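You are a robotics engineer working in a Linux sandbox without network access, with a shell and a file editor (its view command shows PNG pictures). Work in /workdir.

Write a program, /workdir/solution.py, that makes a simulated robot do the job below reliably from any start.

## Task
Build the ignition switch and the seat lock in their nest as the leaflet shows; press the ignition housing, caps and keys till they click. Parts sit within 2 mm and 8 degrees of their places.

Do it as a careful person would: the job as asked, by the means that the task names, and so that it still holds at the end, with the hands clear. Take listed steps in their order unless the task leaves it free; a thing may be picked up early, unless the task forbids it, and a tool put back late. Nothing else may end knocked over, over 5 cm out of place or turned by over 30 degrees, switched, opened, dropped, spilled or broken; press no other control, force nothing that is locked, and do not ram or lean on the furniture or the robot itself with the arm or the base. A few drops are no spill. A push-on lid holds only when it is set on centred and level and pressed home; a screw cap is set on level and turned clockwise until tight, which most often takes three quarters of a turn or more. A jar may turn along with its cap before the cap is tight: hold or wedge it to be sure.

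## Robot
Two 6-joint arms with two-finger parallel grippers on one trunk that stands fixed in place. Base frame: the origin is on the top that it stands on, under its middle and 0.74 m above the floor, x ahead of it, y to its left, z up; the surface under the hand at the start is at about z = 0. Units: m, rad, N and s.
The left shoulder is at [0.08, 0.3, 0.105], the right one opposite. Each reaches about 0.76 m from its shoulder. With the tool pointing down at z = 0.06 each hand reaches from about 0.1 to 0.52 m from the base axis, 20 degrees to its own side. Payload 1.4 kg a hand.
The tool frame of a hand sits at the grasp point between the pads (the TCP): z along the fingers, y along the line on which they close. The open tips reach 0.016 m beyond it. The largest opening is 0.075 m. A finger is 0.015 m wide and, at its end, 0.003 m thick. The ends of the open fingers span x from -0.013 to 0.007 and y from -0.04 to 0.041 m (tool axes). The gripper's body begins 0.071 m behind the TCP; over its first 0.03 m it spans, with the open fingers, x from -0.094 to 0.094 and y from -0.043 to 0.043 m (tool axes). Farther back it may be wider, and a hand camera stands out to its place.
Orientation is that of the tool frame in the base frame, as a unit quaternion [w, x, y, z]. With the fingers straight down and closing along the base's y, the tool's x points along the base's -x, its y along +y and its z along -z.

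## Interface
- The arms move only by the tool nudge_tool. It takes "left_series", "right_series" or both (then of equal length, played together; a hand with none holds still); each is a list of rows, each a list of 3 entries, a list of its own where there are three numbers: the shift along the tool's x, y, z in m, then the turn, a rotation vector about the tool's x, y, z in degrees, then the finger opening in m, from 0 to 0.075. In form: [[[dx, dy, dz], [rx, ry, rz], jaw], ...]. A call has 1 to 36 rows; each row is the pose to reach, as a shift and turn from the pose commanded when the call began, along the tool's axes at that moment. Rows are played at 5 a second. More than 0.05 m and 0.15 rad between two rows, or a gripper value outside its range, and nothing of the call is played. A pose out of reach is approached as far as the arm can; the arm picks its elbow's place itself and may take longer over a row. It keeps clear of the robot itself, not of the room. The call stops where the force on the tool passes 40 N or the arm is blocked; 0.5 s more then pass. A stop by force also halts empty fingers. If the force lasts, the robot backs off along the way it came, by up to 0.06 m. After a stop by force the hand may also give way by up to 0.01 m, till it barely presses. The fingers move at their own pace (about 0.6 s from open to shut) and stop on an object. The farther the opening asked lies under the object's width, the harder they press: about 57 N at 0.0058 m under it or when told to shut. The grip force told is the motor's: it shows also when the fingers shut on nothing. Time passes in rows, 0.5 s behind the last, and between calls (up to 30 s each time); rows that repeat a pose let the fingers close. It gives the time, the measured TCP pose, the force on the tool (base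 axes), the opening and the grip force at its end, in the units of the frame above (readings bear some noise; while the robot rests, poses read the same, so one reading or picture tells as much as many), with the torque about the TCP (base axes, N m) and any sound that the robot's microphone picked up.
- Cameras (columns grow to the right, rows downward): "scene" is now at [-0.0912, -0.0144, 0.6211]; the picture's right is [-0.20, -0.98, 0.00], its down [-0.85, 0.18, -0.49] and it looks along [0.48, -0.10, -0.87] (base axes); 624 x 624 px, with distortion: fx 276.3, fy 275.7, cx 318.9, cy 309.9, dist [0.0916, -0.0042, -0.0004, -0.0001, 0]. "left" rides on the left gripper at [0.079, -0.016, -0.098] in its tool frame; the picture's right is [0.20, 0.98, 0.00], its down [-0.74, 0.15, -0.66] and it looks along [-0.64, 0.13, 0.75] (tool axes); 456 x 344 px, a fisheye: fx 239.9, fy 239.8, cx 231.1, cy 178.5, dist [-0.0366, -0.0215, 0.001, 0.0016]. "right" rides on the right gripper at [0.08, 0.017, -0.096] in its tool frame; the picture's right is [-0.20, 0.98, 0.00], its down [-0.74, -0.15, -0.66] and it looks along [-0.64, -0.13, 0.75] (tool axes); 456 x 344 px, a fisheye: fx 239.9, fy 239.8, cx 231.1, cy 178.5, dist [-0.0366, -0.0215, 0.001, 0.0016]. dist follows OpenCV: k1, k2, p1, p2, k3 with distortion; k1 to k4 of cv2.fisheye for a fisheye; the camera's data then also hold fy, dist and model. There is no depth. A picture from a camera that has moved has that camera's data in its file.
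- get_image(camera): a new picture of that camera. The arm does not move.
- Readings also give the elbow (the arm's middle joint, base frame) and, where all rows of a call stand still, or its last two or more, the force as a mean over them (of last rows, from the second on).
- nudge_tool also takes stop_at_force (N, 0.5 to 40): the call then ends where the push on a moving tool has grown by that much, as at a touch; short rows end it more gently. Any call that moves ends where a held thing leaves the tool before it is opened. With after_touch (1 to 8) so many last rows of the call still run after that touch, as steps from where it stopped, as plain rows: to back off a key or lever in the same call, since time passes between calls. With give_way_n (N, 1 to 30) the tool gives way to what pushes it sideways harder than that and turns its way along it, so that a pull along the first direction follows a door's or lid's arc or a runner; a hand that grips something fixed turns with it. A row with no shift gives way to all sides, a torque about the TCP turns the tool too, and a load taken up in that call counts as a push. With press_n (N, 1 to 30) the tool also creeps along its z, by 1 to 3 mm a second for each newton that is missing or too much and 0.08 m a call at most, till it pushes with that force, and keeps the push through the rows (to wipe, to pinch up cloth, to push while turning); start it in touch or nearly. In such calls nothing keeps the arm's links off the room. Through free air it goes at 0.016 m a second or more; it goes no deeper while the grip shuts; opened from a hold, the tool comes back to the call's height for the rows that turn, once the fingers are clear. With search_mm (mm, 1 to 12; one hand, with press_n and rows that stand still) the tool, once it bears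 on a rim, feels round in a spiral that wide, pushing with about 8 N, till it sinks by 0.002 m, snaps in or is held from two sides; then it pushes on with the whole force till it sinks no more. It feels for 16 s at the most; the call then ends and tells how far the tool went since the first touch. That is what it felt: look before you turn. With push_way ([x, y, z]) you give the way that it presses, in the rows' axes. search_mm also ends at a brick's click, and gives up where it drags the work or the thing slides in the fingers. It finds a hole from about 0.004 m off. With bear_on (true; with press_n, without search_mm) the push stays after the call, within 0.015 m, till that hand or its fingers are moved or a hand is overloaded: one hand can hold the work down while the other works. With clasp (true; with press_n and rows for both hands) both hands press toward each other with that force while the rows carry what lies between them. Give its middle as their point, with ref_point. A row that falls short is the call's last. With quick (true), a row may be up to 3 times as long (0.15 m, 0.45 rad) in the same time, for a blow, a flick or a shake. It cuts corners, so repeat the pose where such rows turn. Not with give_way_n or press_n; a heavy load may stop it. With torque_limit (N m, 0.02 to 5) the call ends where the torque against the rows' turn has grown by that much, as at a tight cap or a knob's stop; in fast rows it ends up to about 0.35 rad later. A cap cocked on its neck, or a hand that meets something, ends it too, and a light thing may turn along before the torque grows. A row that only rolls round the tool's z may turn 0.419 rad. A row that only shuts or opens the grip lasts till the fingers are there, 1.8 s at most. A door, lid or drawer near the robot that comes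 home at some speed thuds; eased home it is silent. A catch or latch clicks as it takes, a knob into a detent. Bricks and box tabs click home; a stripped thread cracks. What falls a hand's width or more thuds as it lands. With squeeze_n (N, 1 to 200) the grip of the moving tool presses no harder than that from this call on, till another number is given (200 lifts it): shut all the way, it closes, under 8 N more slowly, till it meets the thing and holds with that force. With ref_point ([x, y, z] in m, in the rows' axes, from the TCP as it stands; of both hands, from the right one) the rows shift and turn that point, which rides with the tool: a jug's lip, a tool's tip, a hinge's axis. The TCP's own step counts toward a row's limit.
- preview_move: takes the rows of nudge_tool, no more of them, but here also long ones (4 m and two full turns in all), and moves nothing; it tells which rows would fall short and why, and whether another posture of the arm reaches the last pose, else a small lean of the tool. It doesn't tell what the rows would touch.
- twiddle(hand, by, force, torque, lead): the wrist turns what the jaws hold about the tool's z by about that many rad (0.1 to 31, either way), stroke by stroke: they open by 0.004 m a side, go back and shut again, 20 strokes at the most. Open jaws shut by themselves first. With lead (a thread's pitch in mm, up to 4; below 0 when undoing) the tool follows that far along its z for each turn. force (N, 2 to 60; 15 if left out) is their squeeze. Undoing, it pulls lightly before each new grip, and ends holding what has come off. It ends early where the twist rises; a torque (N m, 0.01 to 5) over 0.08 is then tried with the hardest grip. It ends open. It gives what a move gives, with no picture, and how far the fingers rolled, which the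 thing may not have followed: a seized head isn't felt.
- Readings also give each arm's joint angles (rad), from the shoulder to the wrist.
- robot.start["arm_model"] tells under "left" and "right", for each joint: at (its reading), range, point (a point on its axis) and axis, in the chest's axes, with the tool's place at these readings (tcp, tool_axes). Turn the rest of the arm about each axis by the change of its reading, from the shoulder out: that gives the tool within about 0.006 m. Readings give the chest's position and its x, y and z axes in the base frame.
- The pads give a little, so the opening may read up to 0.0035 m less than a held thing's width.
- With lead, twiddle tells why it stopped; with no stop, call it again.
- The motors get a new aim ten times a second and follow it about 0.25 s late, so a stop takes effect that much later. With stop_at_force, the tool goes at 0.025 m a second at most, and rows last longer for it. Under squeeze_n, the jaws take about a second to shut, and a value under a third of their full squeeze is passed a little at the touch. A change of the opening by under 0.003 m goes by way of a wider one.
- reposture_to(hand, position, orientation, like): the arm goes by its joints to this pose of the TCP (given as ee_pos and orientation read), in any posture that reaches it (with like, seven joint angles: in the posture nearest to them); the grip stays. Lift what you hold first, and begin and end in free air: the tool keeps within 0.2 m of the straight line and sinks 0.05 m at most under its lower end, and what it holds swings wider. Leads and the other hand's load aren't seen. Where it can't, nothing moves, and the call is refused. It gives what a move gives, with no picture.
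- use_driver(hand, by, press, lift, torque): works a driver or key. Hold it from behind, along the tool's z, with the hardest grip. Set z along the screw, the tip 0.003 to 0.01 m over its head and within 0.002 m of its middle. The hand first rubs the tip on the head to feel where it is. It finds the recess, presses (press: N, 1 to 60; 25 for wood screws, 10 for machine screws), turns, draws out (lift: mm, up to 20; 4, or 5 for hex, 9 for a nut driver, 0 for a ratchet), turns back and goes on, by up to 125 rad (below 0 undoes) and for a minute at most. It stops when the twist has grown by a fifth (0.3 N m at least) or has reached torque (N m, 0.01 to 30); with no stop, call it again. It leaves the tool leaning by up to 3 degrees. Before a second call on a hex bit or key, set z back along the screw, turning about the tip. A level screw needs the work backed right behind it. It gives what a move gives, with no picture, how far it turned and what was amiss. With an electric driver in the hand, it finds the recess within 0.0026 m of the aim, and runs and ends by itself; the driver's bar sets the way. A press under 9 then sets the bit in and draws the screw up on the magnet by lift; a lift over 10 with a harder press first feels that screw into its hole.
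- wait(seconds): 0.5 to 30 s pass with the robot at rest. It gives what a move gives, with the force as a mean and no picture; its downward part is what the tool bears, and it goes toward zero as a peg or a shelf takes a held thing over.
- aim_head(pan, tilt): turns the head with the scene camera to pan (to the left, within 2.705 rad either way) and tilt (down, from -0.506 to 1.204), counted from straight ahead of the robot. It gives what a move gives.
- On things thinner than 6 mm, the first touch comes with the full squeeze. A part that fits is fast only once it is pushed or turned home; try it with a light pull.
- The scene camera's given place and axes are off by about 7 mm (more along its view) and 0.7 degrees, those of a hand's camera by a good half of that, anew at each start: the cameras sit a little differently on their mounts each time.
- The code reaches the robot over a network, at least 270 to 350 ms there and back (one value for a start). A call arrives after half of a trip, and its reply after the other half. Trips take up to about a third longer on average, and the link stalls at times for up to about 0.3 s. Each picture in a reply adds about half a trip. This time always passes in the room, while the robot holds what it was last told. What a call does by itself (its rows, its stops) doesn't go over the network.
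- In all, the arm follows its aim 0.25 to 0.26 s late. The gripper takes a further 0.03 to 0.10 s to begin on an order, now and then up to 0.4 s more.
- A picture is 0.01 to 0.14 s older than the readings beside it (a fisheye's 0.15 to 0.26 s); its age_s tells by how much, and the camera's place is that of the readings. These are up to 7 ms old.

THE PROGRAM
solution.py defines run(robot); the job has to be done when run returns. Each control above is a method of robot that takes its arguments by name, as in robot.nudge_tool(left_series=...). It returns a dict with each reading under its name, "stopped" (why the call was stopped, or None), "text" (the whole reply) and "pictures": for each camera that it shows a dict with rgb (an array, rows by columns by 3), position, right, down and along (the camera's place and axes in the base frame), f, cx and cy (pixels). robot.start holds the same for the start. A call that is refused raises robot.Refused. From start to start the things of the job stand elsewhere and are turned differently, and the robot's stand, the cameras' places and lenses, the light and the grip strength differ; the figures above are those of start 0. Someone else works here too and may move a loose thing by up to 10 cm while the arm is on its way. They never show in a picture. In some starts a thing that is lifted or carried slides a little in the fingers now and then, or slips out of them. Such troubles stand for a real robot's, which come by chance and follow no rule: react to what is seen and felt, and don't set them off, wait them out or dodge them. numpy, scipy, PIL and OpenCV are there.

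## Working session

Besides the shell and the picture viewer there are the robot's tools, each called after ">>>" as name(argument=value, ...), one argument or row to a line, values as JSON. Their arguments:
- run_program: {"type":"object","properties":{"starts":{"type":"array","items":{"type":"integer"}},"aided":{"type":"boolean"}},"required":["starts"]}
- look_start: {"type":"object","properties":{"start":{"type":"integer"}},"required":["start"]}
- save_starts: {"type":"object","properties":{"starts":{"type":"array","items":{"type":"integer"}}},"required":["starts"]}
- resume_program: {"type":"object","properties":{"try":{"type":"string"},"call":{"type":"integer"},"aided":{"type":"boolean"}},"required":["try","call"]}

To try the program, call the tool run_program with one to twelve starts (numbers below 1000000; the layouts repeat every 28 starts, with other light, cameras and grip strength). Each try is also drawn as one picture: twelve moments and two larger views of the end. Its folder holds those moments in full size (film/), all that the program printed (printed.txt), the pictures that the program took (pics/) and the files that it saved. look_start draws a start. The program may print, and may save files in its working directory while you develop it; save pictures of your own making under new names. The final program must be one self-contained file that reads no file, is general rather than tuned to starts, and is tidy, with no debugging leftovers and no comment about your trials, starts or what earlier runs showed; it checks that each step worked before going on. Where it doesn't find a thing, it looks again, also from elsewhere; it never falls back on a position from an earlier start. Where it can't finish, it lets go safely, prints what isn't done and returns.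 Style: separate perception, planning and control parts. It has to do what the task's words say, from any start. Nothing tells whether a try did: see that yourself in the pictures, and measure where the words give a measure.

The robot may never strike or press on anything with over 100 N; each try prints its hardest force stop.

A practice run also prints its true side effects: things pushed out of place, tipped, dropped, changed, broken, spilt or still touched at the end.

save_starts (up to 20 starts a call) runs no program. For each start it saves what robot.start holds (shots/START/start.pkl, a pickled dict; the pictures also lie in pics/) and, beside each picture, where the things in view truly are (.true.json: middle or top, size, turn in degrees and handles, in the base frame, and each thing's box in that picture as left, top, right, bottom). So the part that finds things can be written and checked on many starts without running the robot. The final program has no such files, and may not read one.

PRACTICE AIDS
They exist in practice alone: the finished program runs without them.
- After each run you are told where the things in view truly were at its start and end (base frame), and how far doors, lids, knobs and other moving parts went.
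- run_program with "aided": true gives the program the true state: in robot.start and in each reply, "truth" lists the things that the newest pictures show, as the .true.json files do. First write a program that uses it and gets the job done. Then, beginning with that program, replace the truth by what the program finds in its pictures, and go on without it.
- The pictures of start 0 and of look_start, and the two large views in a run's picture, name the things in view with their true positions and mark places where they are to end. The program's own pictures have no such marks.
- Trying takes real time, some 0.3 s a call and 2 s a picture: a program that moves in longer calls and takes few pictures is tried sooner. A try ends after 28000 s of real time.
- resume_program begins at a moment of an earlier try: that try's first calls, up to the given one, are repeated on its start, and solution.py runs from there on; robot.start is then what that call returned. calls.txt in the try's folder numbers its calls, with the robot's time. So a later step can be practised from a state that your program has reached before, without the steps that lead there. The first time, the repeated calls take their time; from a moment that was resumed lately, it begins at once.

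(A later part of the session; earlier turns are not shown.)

```bash
cd /workdir; cat src/e_kinematics.py src/g_control.py
```

```text
# ======================================================================== perception: the arms' true poses

def read_pose(reply, hand):
    w, x, y, z = reply[f"{hand}_orientation"]
    return frame(Rotation.from_quat([x, y, z, w]).as_matrix(), reply[f"{hand}_ee_pos"])


class Chain:
    """An arm's kinematics as the robot reckons them, in the base frame."""

    # Rough masses of the links (kg), each taken to lie midway to the next joint.
    MASSES = np.array([0.1, 1.4, 1.0, 0.45, 0.4, 0.8])

    def __init__(self, start, hand):
        model = start["arm_model"][hand]
        chest = frame(np.array(start["chest axes"]).T, start["chest position"])
        self.hand = hand
        self.real = [i for i, axis in enumerate(model["axis"]) if any(axis)]
        self.rest = np.array(model["at"])[self.real]
        self.low, self.high = np.array(model["range"])[self.real].T
        self.axes = unit(np.array(model["axis"])[self.real]) @ chest[:3, :3].T
        self.points = apply(chest, np.array(model["point"])[self.real])
        self.tool = chest @ frame(rotation(rotvec(np.array(model["tool_axes"]).T)), model["tcp"])

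    def forward(self, joints):
        """The tool's pose, and the joints' places and axes."""
        axes, origin = np.eye(3), np.zeros(3)
        places, directions = np.empty((6, 3)), np.empty((6, 3))
        for i, (axis, point, angle) in enumerate(zip(self.axes, self.points, joints - self.rest)):
            places[i], directions[i] = axes @ point + origin, axes @ axis
            axes = axes @ rotation(axis * angle)
            origin = places[i] - axes @ point
        return frame(axes, origin) @ self.tool, places, directions

    def pose(self, joints):
        return self.forward(joints)[0]

    def jacobian(self, joints):
        """The tool's pose, and its speed and spin for each joint."""
        pose, places, directions = self.forward(joints)
        return pose, np.vstack([np.cross(directions, pose[:3, 3] - places).T, directions.T])

    def solve(self, poses):
        """The joint angles, elbow up, for one pose or many; NaN out of reach.  Limits are not looked at."""
        swivel, pitch, _, _, sideways, roll = self.axes
        foot, shoulder, elbow, wrist, pivot, hand = self.points
        centre = hand + roll * (roll @ (pivot - hand))
        motion = poses @ inverse(self.tool)
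        goal, goal_roll, goal_side = (motion[..., :3, :3] @ v for v in (centre, roll, sideways))
        goal = goal + motion[..., :3, 3] - foot
        first = angle_about(swivel, centre - foot, goal)
        goal, goal_roll, goal_side = (rotated(v, swivel, -first) for v in (goal, goal_roll, goal_side))
        total = angle_about(pitch, np.cross(pitch, roll), np.cross(pitch, goal_roll))
        span = goal + foot - shoulder - rotated(centre - wrist, pitch, total)
        upper, lower = elbow - shoulder, wrist - elbow
        a, b = np.linalg.norm(upper), np.linalg.norm(lower)
        cosine = ((span ** 2).sum(-1) - a * a - b * b) / (2 * a * b)
        third = np.arccos(np.where(np.abs(cosine) <= 1, cosine, np.nan)) - angle_about(pitch, upper, lower)
        second = angle_about(pitch, upper + rotated(lower, pitch, third), span)
        fifth = angle_about(sideways, roll, rotated(goal_roll, pitch, -total))
        sixth = angle_about(roll, sideways, rotated(rotated(goal_side, pitch, -total), sideways, -fifth))
        middle = (self.low + self.high) / 2
        return middle + wrap(self.rest + np.stack([first, second, third, total - second - third, fifth, sixth], -1) - middle)

    def read(self, reply):
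        """The joint angles, sharpened by the finer reading of the tool's place."""
        joints = np.array(reply[f"{self.hand}_joint angles"])[self.real]
        pose, jacobian = self.jacobian(joints)
        lever = jacobian[:3]
        miss = np.array(reply[f"{self.hand}_ee_pos"]) - pose[:3, 3]
        return joints + lever.T @ np.linalg.solve(lever @ lever.T + 0.06 * np.eye(3), miss)

    def load(self, joints):
        """The torque of the arm's own weight on each joint."""
        pose, places, directions = self.forward(joints)
        middles = (places + np.vstack([places[1:], pose[:3, 3]])) / 2
        weights = -9.81 * self.MASSES[:, None] * Z
        return np.array([directions[i] @ np.cross(middles[i:] - places[i], weights[i:]).sum(0) for i in range(6)])


# Joint readings, and the side (-1 to 1) on which each joint's play was last taken up.
Stance = namedtuple("Stance", "hand joints sides")
Sighting = namedtuple("Sighting", "stance load landmark seen weight")


class Calibration:
    """Learns from the hand cameras where the tools truly are in the world.

    The unknowns are the robot's pose in the world, each arm's errors, and the poses of
    the things sighted on the table.  All sightings are adjusted together.
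    """

    # name: (expected values, their spreads)
    ARM_ERRORS = {
        "foot": (np.zeros(6), np.repeat([3 * MM, 0.009], 3)),
        "offset": (np.zeros(6), np.array([0.012, 0.012, 0.012, 0.04, 0.04, 0.04])),
        "sag": (np.array([0, 0, 0, 7, 7, 0]) * 1e-3, np.array([1, 1, 1, 4, 4, 1]) * 1e-3),
        "play": (np.array([-2.3, -0.2, 0, -0.35, -1, -0.7]) * 1e-3, np.array([1, 0.3, 0.3, 1, 1, 1]) * 1e-3),
        "gain": (np.zeros(6), np.full(6, 0.006)),
        "mount": (np.zeros(6), np.repeat([4 * MM, 0.004], 3)),
    }
    STAND_SPREAD = np.array([20 * MM, 20 * MM, 6 * MM, 0.006, 0.006, 0.02])
    JITTER = np.repeat([0.2 * MM, 0.001], 3)     # what the model leaves unexplained in a tool's pose
    MID_JOINTS = np.array([0.8, 0.5, 1.3, 1.2, 1.57, 0])

    def __init__(self, chains, mounts, stand):
        self.chains, self.mounts, self.stand = chains, mounts, stand
        blocks = [(np.zeros(6), self.STAND_SPREAD)] + list(self.ARM_ERRORS.values()) * 2
        self.expected, self.spread = (np.concatenate(column) for column in zip(*blocks))
        self.values = self.expected.copy()
        self.covariance = np.diag(self.spread ** 2)
        size = 6 * len(self.ARM_ERRORS)
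        self.slots = {hand: slice(6 + i * size, 6 + (i + 1) * size) for i, hand in enumerate(HANDS)}
        self.landmarks = []
        self.sightings = []

    def errors(self, hand):
        return dict(zip(self.ARM_ERRORS, self.values[self.slots[hand]].reshape(-1, 6)))

    def footing(self, hand):
        """The pose of the base frame in the world, as it holds for this arm."""
        foot = frame(origin=self.chains[hand].points[0])
        return twist(self.values[:6]) @ self.stand @ foot @ twist(self.errors(hand)["foot"]) @ inverse(foot)

    def joint_errors(self, stance, load=None):
        errors = self.errors(stance.hand)
        load = self.chains[stance.hand].load(stance.joints) if load is None else load
        return (errors["offset"] + errors["sag"] * load + errors["play"] * stance.sides
                + errors["gain"] * (stance.joints - self.MID_JOINTS))

    def tool(self, stance):
        return self.footing(stance.hand) @ self.chains[stance.hand].pose(stance.joints + self.joint_errors(stance))

    def mount(self, hand):
        return twist(self.errors(hand)["mount"]) @ self.mounts[hand]

    def joints_for(self, poses, stance):
        """The readings at which the tool truly has these poses, its joints' play lying as in the stance."""
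        true = self.chains[stance.hand].solve(inverse(self.footing(stance.hand)) @ poses)
        if true.ndim == 1 and np.isfinite(true).all():
            stance = stance._replace(joints=true - self.joint_errors(stance))
        return true - self.joint_errors(stance)

    def add_landmark(self, pose, spread):
        """A thing that stands still on the table; its number."""
        self.landmarks.append((pose, slice(len(self.values), len(self.values) + 6)))
        self.values, self.expected = np.append(self.values, np.zeros(6)), np.append(self.expected, np.zeros(6))
        self.spread = np.append(self.spread, spread)
        self.covariance = np.pad(self.covariance, (0, 6))
        self.covariance[-6:, -6:] = np.diag(np.square(spread))
        return len(self.landmarks) - 1

    def landmark(self, number):
        pose, slot = self.landmarks[number]
        return twist_about(pose, self.values[slot])

    def _predict(self, stance, load, landmark):
        """A thing's pose as the camera should see it (the fingers' for no landmark), with its slopes."""
        hand, slopes = stance.hand, np.zeros((6, len(self.values)))
        if landmark is None:
            slopes[:, self.slots[hand]][:, -6:] = -np.eye(6)
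            return inverse(self.mount(hand)), slopes, np.zeros((6, 6))
        chain, footing, thing = self.chains[hand], self.footing(hand), self.landmark(landmark)
        tool, places, directions = chain.forward(stance.joints + self.joint_errors(stance, load))
        back = inverse(thing) @ footing
        screws = adjoint(back) @ np.vstack([np.cross(places, directions).T, directions.T])
        by_tool = adjoint(back @ tool)
        slopes[:, :6] = -adjoint(inverse(thing))
        slopes[:, self.slots[hand]] = -np.hstack([
            adjoint(back @ frame(origin=chain.points[0])), screws, screws * load, screws * stance.sides,
            screws * (stance.joints - self.MID_JOINTS), by_tool])
        slopes[:, self.landmarks[landmark][1]] = adjoint(frame(thing[:3, :3].T))
        return inverse(back @ tool @ self.mount(hand)), slopes, by_tool * self.JITTER ** 2 @ by_tool.T

    def doubt(self, stance, landmark):
        """The covariance of a thing's pose, in its own axes, as seen from this stance."""
        _, slopes, jitter = self._predict(stance, self.chains[stance.hand].load(stance.joints), landmark)
        return slopes @ self.covariance @ slopes.T + jitter

    def add_sighting(self, stance, landmark, seen, covariance):
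        """Takes in a thing's pose in the camera's frame, with the covariance in the thing's own axes."""
        load = self.chains[stance.hand].load(stance.joints)
        weight = np.linalg.inv(covariance + self._predict(stance, load, landmark)[2])
        self.sightings.append(Sighting(stance, load, landmark, seen, weight))
        for _ in range(6):
            if self._adjust() < 1:
                break

    def _adjust(self):
        matrix = np.diag(self.spread ** -2)
        vector = (self.expected - self.values) / self.spread ** 2
        for sighting in self.sightings:
            predicted, slopes, _ = self._predict(sighting.stance, sighting.load, sighting.landmark)
            miss = untwist(inverse(predicted) @ sighting.seen)
            pull = slopes.T @ sighting.weight
            if sighting is not self.sightings[-1]:
                pull /= 1 + max(0, miss @ sighting.weight @ miss - 12) / 12
            matrix += pull @ slopes
            vector += pull @ miss
        self.covariance = np.linalg.inv(matrix)
        step = self.covariance @ vector
        self.values += step
        return step @ vector


# ======================================================================== control

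class Arm:
    """Moves one tool to poses in the world, making up for the friction in its joints."""

    BAND = np.array([4.5, 11, 11, 8, 7, 7.5]) * 1e-3    # how far a joint trails its aim
    PLAY = 0.003                                        # the turn that takes up a joint's play
    ROW = (35 * MM, 0.12)                               # the longest step between two rows

    def __init__(self, rig, chain):
        self.rig, self.chain, self.hand = rig, chain, chain.hand
        self.stance = Stance(self.hand, chain.read(rig.reply), np.zeros(6))
        self.commanded = read_pose(rig.reply, self.hand)
        self.trim = np.zeros(6)
        self.jaw = min(self.opening, 75 * MM)

    @property
    def pose(self):
        return self.rig.calibration.tool(self.stance)

    @property
    def opening(self):
        return max(0.0, self.rig.reply[f"{self.hand}_opening"])

    @property
    def force(self):
        return np.array(self.rig.reply[f"{self.hand}_force"])

    def note(self, reply):
        joints = self.chain.read(reply)
        sides = np.clip(self.stance.sides + (joints - self.stance.joints) / self.PLAY, -1, 1)
        self.stance = Stance(self.hand, joints, sides)

    def joints_for(self, pose):
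        joints = self.rig.calibration.joints_for(pose, self.stance)
        if not np.isfinite(joints).all():
            raise Trouble(f"the {self.hand} arm cannot reach its aim")
        return joints

    def play(self, aims, jaw=None, **options):
        """Sends the tool through poses of the base frame; the last reply."""
        self.jaw = self.jaw if jaw is None else jaw
        aims = [pose for a, b in zip([self.commanded] + aims, aims) for pose in between(a, b, 45 * MM, 0.14)]
        for first in range(0, len(aims), 36):
            batch = aims[first:first + 36]
            steps = [untwist(inverse(self.commanded) @ aim) for aim in batch]
            rows = [[list(step[:3]), list(step[3:] / DEG), self.jaw] for step in steps]
            reply = self.rig.call("nudge_tool", **{f"{self.hand}_series": rows}, **options)
            self.commanded = batch[-1]
            if reply["stopped"] or any("out of reach" in name for name in reply):
                self.commanded, self.trim = read_pose(reply, self.hand), np.zeros(6)
                break
        return reply

    def follow(self, path, jaw=None, **options):
        """Goes through rows of joint angles, each joint's aim running ahead by its friction."""
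        aim = self.chain.solve(self.commanded)
        aim = np.where(np.isfinite(aim), aim, self.stance.joints) - self.trim
        last, sides, aims = self.stance.joints.copy(), self.stance.sides.copy(), []
        for joints in path:
            moving = np.abs(joints - last) > 0.0015
            aim = np.where(moving, joints + np.sign(joints - last) * self.BAND, aim)
            sides = np.where(moving, np.clip(sides + (joints - last) / self.PLAY, -1, 1), sides)
            last = np.where(moving, joints, last)
            aims.append(self.chain.pose(np.clip(aim + self.trim, self.chain.low, self.chain.high)))
        reply = self.play(aims, jaw, **options)
        if not reply["stopped"]:
            self.stance = self.stance._replace(sides=sides)
        return reply

    def swing_path(self, goal, start=None):
        """Rows from the start to the goal, straight in the joints."""
        start = self.stance.joints if start is None else start
        poses = [self.chain.pose(joints) for joints in np.linspace(start, goal, 9)]
        steps = np.array([untwist(inverse(a) @ b) for a, b in zip(poses, poses[1:])])
        lengths = np.linalg.norm(steps.reshape(-1, 2, 3), axis=2).max(0) * 8
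        return list(np.linspace(start, goal, int((lengths / self.ROW).max()) + 2)[1:])

    def line_path(self, pose, step):
        """Rows along the straight line to a pose."""
        return [self.joints_for(stop) for stop in between(self.pose, pose, step, self.ROW[1])]

    def swing(self, goal, jaw=None):
        return self.follow(self.swing_path(goal) + [goal], jaw)

    def line(self, pose, step=20 * MM, jaw=None, **options):
        path = self.line_path(pose, step)
        return self.follow(path + path[-1:], jaw, **options)

    def rise(self, height, step=20 * MM, **options):
        return self.line(shift(z=height) @ self.pose, step, **options)

    def settle(self, pose, point=np.zeros(3), tolerance=0.4 * MM, tries=5):
        """Comes down to a pose from just above it, until a point of the tool is where it should be."""
        for _ in range(tries):
            goal = self.joints_for(pose)
            back = self.joints_for(shift(z=8 * MM) @ pose) - goal
            back[[0, 4, 5]] = 0
            back = np.where(back < 0, -1, 1) * np.maximum(np.abs(back), 0.008)
            reply = self.follow(self.swing_path(goal + back) + [goal + back * share for share in (1, 0.5, 0, 0)])
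            if reply["stopped"]:
                break
            self.trim += 0.5 * np.clip(goal - self.stance.joints, -0.02, 0.02)
            miss = apply(self.pose, point) - apply(pose, point)
            askew = np.linalg.norm(rotvec(self.pose[:3, :3].T @ pose[:3, :3]))
            print("   settle", (miss / MM).round(2), ((goal - self.stance.joints) * 1000).round(1), (self.trim * 1000).round(1))
            if np.linalg.norm(miss * (1, 1, 0.5)) < tolerance and askew < 20 * tolerance:
                break
        return reply

    def relax(self):
        """Takes the aim back to where the tool is, so that it no longer presses."""
        reply = self.rig.reply
        self.commanded, self.trim = read_pose(reply, self.hand), np.zeros(6)
        return self.rig.call("reposture_to", hand=self.hand, position=list(reply[f"{self.hand}_ee_pos"]),
                             orientation=list(reply[f"{self.hand}_orientation"]),
                             like=list(reply[f"{self.hand}_joint angles"]))

    def set_jaw(self, opening, **options):
        return self.play([self.commanded] * 2, opening, **options)


class Trouble(Exception):
    """A step did not go as it should."""


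class Rig:
    """The robot: its latest readings, its arms and its cameras."""

    def __init__(self, robot):
        self.robot, self.reply = robot, robot.start
        chains = {hand: Chain(robot.start, hand) for hand in HANDS}
        mounts = {hand: inverse(read_pose(robot.start, hand)) @ View(robot.start["pictures"][hand]).pose for hand in HANDS}
        self.calibration = Calibration(chains, mounts, np.eye(4))
        self.arms = {hand: Arm(self, chains[hand]) for hand in HANDS}

    def call(self, name, **arguments):
        self.reply = getattr(self.robot, name)(**arguments)
        for arm in self.arms.values():
            arm.note(self.reply)
        return self.reply

    def look(self, arm):
        view = View(self.robot.get_image(camera=arm.hand)["pictures"][arm.hand])
        view.stance, view.opening = arm.stance, arm.opening
        return self.place(view)

    def place(self, view):
        """Gives a hand camera's view the pose that the calibration now holds for it."""
        view.tool = self.calibration.tool(view.stance)
        view.pose = view.tool @ self.calibration.mount(view.stance.hand)
        view.fingers = [Body(finger_shape(view.opening), view.tool)]
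        return view
```

```bash
cd /workdir; cat dev/x.py dev/mods.py dev/rec.py dev/show.py
```

```text
# experiment helpers
from mods import *
from rec import Rec
import pickle,json
KIND={'contact block':'contact block','ignition housing':'ignition housing','seat lock housing':'seat housing','greased barrel':'barrel','black face cap':'black cap','silver face cap':'silver cap','scooter key':'key'}
U=np.repeat([MM,DEG],3)
DOWN=turn(Y,np.pi)
def axis_of(t):
    k=KIND[t['name']]; T=shift(*t['centre'][:2],t['foot_top_z'][0])@turn(Z,(t['yaw']+90)*DEG)
    return T@shift(x={'contact block':4.5*MM,'seat housing':-3*MM}.get(k,0))
def down(p,az,lean=0,tip=0): return frame(origin=p)@turn(Z,az)@turn(Y,-lean)@turn(X,tip)@DOWN
GUESS=np.array([0,.5,1.3,1.2,1.57,0])
def reach(arm,pose,margin=.03):
    q=arm.rig.calibration.joints_for(pose,arm.stance)
    if not np.isfinite(q).all() or (q<arm.chain.low+margin).any() or (q>arm.chain.high-margin).any() or q[2]<.42: return None
    return q
def radial(arm,p): return heading(p-apply(arm.rig.calibration.footing(arm.hand),arm.chain.points[0]))
def sight_fingers(rig,view):
    C=rig.calibration; h=view.stance.hand; m=C.mount(h); view.pose=m; keep=view.valid.copy(); view.valid[215:]=0
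    sh=finger_shape(view.opening); first=not any(s.landmark is None and s.stance.hand==h for s in C.sightings)
    st=best_match(view,sh,[np.eye(4)],15,across=80).pose if first else None
    f=fit_pose(view,sh,np.eye(4),[.004]*3+[.005]*3,start=st,across=(60,130,260)); view.valid=keep
    cov=np.linalg.inv(f.information+np.diag(np.full(6,1e3)))*4+np.diag(np.square([.3*MM]*3+[.2*DEG]*3))
    print(' fingers like %.2f'%f.likeness,untwist(f.pose)/U,np.sqrt(np.diag(cov))/U)
    if f.likeness>.45: C.add_sighting(view.stance,None,inverse(m)@f.pose,cov)
    rig.place(view)
def sight_nest(rig,view,hide=(),shape=None):
    C=rig.calibration; sh=shape or SHAPES['nest']; d=C.doubt(view.stance,0); sd=np.sqrt(np.diag(d)); hide=view.fingers+list(hide); st=None
    if sd[:3].max()>1.5*MM: st=best_match(view,sh,[turn(Z,a*DEG) for a in(-4,0,4)],45,hide,across=50).pose
    f=fit_pose(view,sh,np.eye(4),d*9+np.diag(np.square([1*MM]*3+[.01]*3)),hide,start=st,across=(40,80,160) if st is not None else (80,160))
    cov=np.linalg.inv(f.information+np.diag(np.full(6,1e2)))*4+np.diag(np.square([.05*MM]*3+[.03*DEG]*3))
    print(' nest like %.2f'%f.likeness,untwist(f.pose)/U,'doubt',sd/U,'sd',np.sqrt(np.diag(cov))/U)
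    if f.likeness>.6: C.add_sighting(view.stance,0,inverse(view.pose)@f.pose,cov)
    rig.place(view)
def lifted(arm,pose,top):
    hi=pose.copy(); hi[2,3]=max(top,pose[2,3]); r=radial(arm,pose[:3,3])
    for lean in range(0,40,4):
        q=reach(arm,frame(rotation(np.array([np.sin(r),-np.cos(r),0])*lean*DEG)@hi[:3,:3],hi[:3,3]),.02)
        if q is not None: return q
def travel(arm,pose,jaw=None,top=.11):
    q=reach(arm,pose,0); p=arm.pose; path=[arm.stance.joints]
    if flat_distance(p,pose)>.03:
        for w in (lifted(arm,p,top),lifted(arm,pose,top)):
            if w is not None: path+=arm.swing_path(w,path[-1])
    return arm.follow(path[1:]+arm.swing_path(q,path[-1])+[q],jaw)
def park(arm):
    s=1 if arm.hand=='left' else -1; travel(arm,arm.rig.calibration.stand@down([.2,.36*s,.12],20*DEG*s))
def calibrate(rig,arm):
    c=np.array([0,0,0.]); r=radial(arm,c)
    for i,(az,z,lean,tip,jaw) in enumerate([(0,.11,8,0,.075),(40,.085,0,5,.045),(-40,.085,0,-5,.02),(0,.07,-5,0,.075),(0,.09,20,0,.06)]):
        for back in np.arange(0,.15,.01):
            p=down(np.array([0,0,z])+(.02-back)*np.array([np.cos(r),np.sin(r),0]),r+az*DEG,lean*DEG,tip*DEG)
            if reach(arm,p) is not None: break
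        travel(arm,p,jaw); v=rig.look(arm)
        if jaw>.07: sight_fingers(rig,v)
        sight_nest(rig,v)
def setup(robot):
    robot=Rec(robot); rig=Rig(robot); T=robot.truth
    key=max([t['centre'] for t in T if t['name']=='scooter key'],key=lambda c:c[1]); C=rig.calibration; C.stand=inverse(shift(key[0]-.035,key[1]+.229,0)); C.add_landmark(np.eye(4),[1e-6]*6)
    parts=[(KIND[t['name']],C.stand@axis_of(t)) for t in T if t['name'] in KIND]
    return robot,rig,parts
def save_state(rig,f,**k):
    C=rig.calibration; pickle.dump(dict(C={a:b for a,b in C.__dict__.items() if a not in('chains','sightings')},S=[(tuple(s.stance),)+tuple(s)[1:] for s in C.sightings],
        arms={h:(tuple(a.stance),a.commanded,a.trim,a.jaw) for h,a in rig.arms.items()},start={k:v for k,v in rig.robot.start.items()},n=rig.robot.n,**k),open(f,'wb')); print('STATE',f,'call',rig.robot.n)
def load_state(robot,f):
    D=pickle.load(open(f,'rb')); now=robot.start; robot=Rec(robot); robot.start=D['start']; rig=Rig(robot); C=rig.calibration; C.__dict__.update(D['C'])
    C.sightings=[Sighting(Stance(*s[0]),*s[1:]) for s in D['S']]
    if 'clock' in now: rig.reply=now
    for h,(st,c,t,j) in D['arms'].items(): a=rig.arms[h]; a.stance=Stance(*st); a.commanded=c; a.trim=t; a.jaw=j
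    robot.n=D['n']; return robot,rig,D

import builtins,sys
_dbg=None
def print(*a,**k):
    global _dbg
    if _dbg is None: _dbg=open('dbg.txt','w') if '/runs/' in os.getcwd() else sys.stdout
    builtins.print(*a,file=_dbg,flush=True)
import mods,rec; mods.print=print; rec.print=print
TIP={'contact block':7.5,'ignition housing':9.5,'seat housing':14.5,'barrel':25,'black cap':5,'silver cap':5,'key':36}
WID={'contact block':39,'ignition housing':28,'seat housing':22,'barrel':15,'black cap':28,'silver cap':24,'key':6}
SYM={'contact block':1,'ignition housing':2,'seat housing':1,'barrel':2,'black cap':24,'silver cap':24,'key':2}
I,S=32*MM,-42*MM
STEPS=[('contact block',shift(0,I,6.8*MM),12),('ignition housing',shift(0,I,20.8*MM),31),('seat housing',shift(0,S,6.8*MM),12),('barrel',shift(0,I,21*MM),49.8),('barrel',shift(0,S,7*MM),35.8),
  ('black cap',shift(0,I,42.3*MM),55),('silver cap',shift(0,S,29*MM),41),('key',shift(0,I,29*MM),58),('key',shift(0,S,15*MM),44)]
def grasps(kind):
    azs=(90,270) if kind=='contact block' else (0,180) if kind=='key' else range(0,360,15)
    for lean in(0,10,20):
        for az in azs: yield lean,shift(x=-4.5*MM if kind=='contact block' else 0,z=TIP[kind]*MM)@down([0,0,0],az*DEG,lean*DEG)@shift(x=-1*MM,z=-16*MM)
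def choose(rig,kind,pose,home):
    best=None
    for arm in rig.arms.values():
        for lean,g in grasps(kind):
            if best and best[0]<lean*.1: continue
            q=reach(arm,pose@g,.06)
            if q is None or reach(arm,shift(z=.05)@pose@g) is None: continue
            for k in range(SYM[kind]):
                h=home@turn(Z,2*np.pi*k/SYM[kind]); p=reach(arm,h@g,.1)
                if p is None or reach(arm,shift(z=.05)@h@g) is None: continue
                c=lean*.1+.2*(q[5]**2+p[5]**2)+max(0,.9-p[2])+max(0,.7-q[2])
                if best is None or c<best[0]: best=(c,arm,g,h)
    return best
def truth_of(rig,kind,near,stand0):
    c=[stand0@axis_of(t) for t in rig.robot.truth if KIND.get(t['name'])==kind]; tl=[t['tilt'] for t in rig.robot.truth if KIND.get(t['name'])==kind]
    if not c: return None
    i=np.argmin([flat_distance(T,near) for T in c]); return c[i],tl[i]
def locate(rig,view,kind,pose):
    sh=SHAPES[kind]; m=best_match(view,sh,[pose],16,view.fingers); c=apply(m.pose,sh.middle)-view.eye; p=frame(origin=c*(pose[2,3]-m.pose[2,3])/c[2])@m.pose
    f=fit_pose(view,sh,p,[.004,.004,.001,.01,.01,1e-4 if 'cap' in kind else .05],view.fingers,across=(40,80))
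    print(' locate',kind,'score %.2f like %.2f'%(m.score,f.likeness),untwist(inverse(pose)@f.pose)/U); return f.pose
def in_hand(rig,view,kind,held,spread=(2.5,.6,2,.7,2,6),back=()):
    A=adjoint(frame(held[:3,:3].T)); cov=A*(np.array(spread)*U)**2@A.T
    if 'cap' in kind: cov[5]=cov[:,5]=0; cov[5,5]=1e-8
    # turn about the grip rather than about the foot
    B=adjoint(shift(z=(TIP[kind]+4)*MM)); cov=B@cov@B.T
    f=fit_pose(view,SHAPES[kind],view.tool@held,cov,view.fingers,back,across=(40,80)); new=inverse(view.tool)@f.pose
    print(' in hand like %.2f'%f.likeness,(adjoint(frame(held[:3,:3]))@untwist(inverse(held)@new))/U,'sd',np.sqrt(np.diag(np.linalg.inv(f.information+np.linalg.inv(cov))))/U); return new
def pick(rig,arm,kind,pose,g,squeeze=200):
    other=[a for a in rig.arms.values() if a is not arm][0]
    if np.linalg.norm(other.pose[:2,3]-apply(rig.calibration.stand,np.array([.2,.36*(1 if other.hand=='left' else -1),0]))[:2])>.05: park(other)
    jaw=(WID[kind]+18)*MM
    travel(arm,shift(z=.045)@pose@g,jaw); v=rig.look(arm)
    t=truth_of(rig,kind,pose,rig.calibration.stand)
    if t is not None and flat_distance(t[0],pose)>.01:
        print(' MOVED'); return t[0]
    pose=locate(rig,v,kind,pose) if kind!='key' else pose
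    pose=frame(rotation(Z*heading(pose[:3,0])),pose[:3,3])
    arm.settle(shift(z=(SHAPES[kind].high[2]-TIP[kind]*MM+.004))@pose@g,tolerance=1.2*MM,tries=2); arm.line(pose@g,8*MM)
    print(' at grasp',untwist(inverse(pose@g)@arm.pose)/U)
    held=inverse(arm.pose)@pose; arm.set_jaw(0,squeeze_n=squeeze); print(' grip',arm.opening,rig.reply[arm.hand+'_grasp_force'])
    c=apply(held,np.array([-4.5*MM if kind=='contact block' else 0,0,TIP[kind]*MM])); held=shift(y=-c[1])@held
    arm.rise(.035,12*MM); v=rig.look(arm); return v,in_hand(rig,v,kind,held)
def over(rig,arm,kind,held,home,rim,done):
    at=lambda gap:shift(z=(rim+gap)*MM-home[2,3])@home@inverse(held)
    travel(arm,at(14),top=.125); v=rig.look(arm)
    sight_nest(rig,v,[Body(SHAPES[kind],v.tool@held)]+done); held=in_hand(rig,v,kind,held,(.7,.3,.7,.5,1,2),[Body(SHAPES['nest'],np.eye(4))]+done)
    arm.settle(at(2.5),held[:3,3],.6*MM,4); return held
def where(arm,held,home): return untwist(inverse(home)@arm.pose@held)/U
def press(arm,held,home,n=1,**k):
    r=arm.play([arm.commanded]*n,push_way=list(arm.commanded[:3,:3].T@arm.rig.calibration.footing(arm.hand)[:3,:3].T@-Z),**k); print(' press',k,where(arm,held,home),'F',arm.force,'t',r['clock']); return r
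def check(rig,arm,kind,home):
    v=rig.look(arm); t=truth_of(rig,kind,home,rig.calibration.stand)
    print(' TRUTH',kind,None if t is None else (untwist(inverse(home)@t[0])/U,t[1])); return v
# loads src modules into one namespace
import glob,os
def text(upto='z'): return ''.join(open(f).read() for f in sorted(glob.glob('/workdir/src/*.py')) if os.path.basename(f)[0]<=upto)
for _f in sorted(glob.glob('/workdir/src/*.py')): exec(compile(open(_f).read(),_f,'exec'))
np.set_printoptions(precision=2,suppress=True,linewidth=190)
cv2.setNumThreads(1)
# logging wrapper round the robot (dev only)
import pickle,time,builtins,numpy as np
class Rec:
    def __init__(s,robot):
        s.r=robot; s.start=robot.start; s.Refused=robot.Refused; s.log=[]; s.truth=robot.start.get('truth'); s.n=0; s.npic=0; s.f=open('log.pk','wb'); s.dump('start',{},robot.start)
    def dump(s,name,kw,r):
        pickle.dump((name,kw,dict(r)),s.f); s.f.flush()
    def __getattr__(s,name):
        f=getattr(s.r,name)
        def g(**kw):
            r=f(**kw); s.n+=1; s.dump(name,kw,r)
            if r.get('truth'): s.truth=r['truth']
            known=('stopped','text','clock','pictures','truth','chest','head pan','taken','_ee_pos','_orientation','_force','_wrist_torque','_opening','_joint angles','_elbow','_mean force','joints allow','stops so far')
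            extra={k:v for k,v in r.items() if not any(w in k for w in known)}
            if r['stopped'] or extra: print('  [%d %.0fs]'%(s.n,r.get('clock',0)),r['stopped'] or '',extra or '')
            return r
        return g
def read(run):
    out=[]
    with open(f'/workdir/runs/{run}/log.pk','rb') as f:
        while True:
            try: out.append(pickle.load(f))
            except Exception: return out
import sys,cam,rec,numpy as np,cv2
def pictures(run):
    return [(i,k,p) for i,(n,kw,r) in enumerate(rec.read(run)) for k,p in r.get('pictures',{}).items()]
if __name__=='__main__':
    run=sys.argv[1]; a,b=int(sys.argv[2]),int(sys.argv[3]); P=[(i,k,p) for i,k,p in pictures(run) if a<=i<=b and k!='scene']
    z=float(sys.argv[4]) if len(sys.argv)>4 else 1
    cr=(lambda im:im[:290]) if z==1 else (lambda im:cv2.resize(im[90:280,110:350],None,fx=z,fy=z,interpolation=cv2.INTER_CUBIC))
    cam.sheet([cam.gam(cr(p['rgb'])) for i,k,p in P],3,labels=[f'{i} {k}' for i,k,p in P])
```

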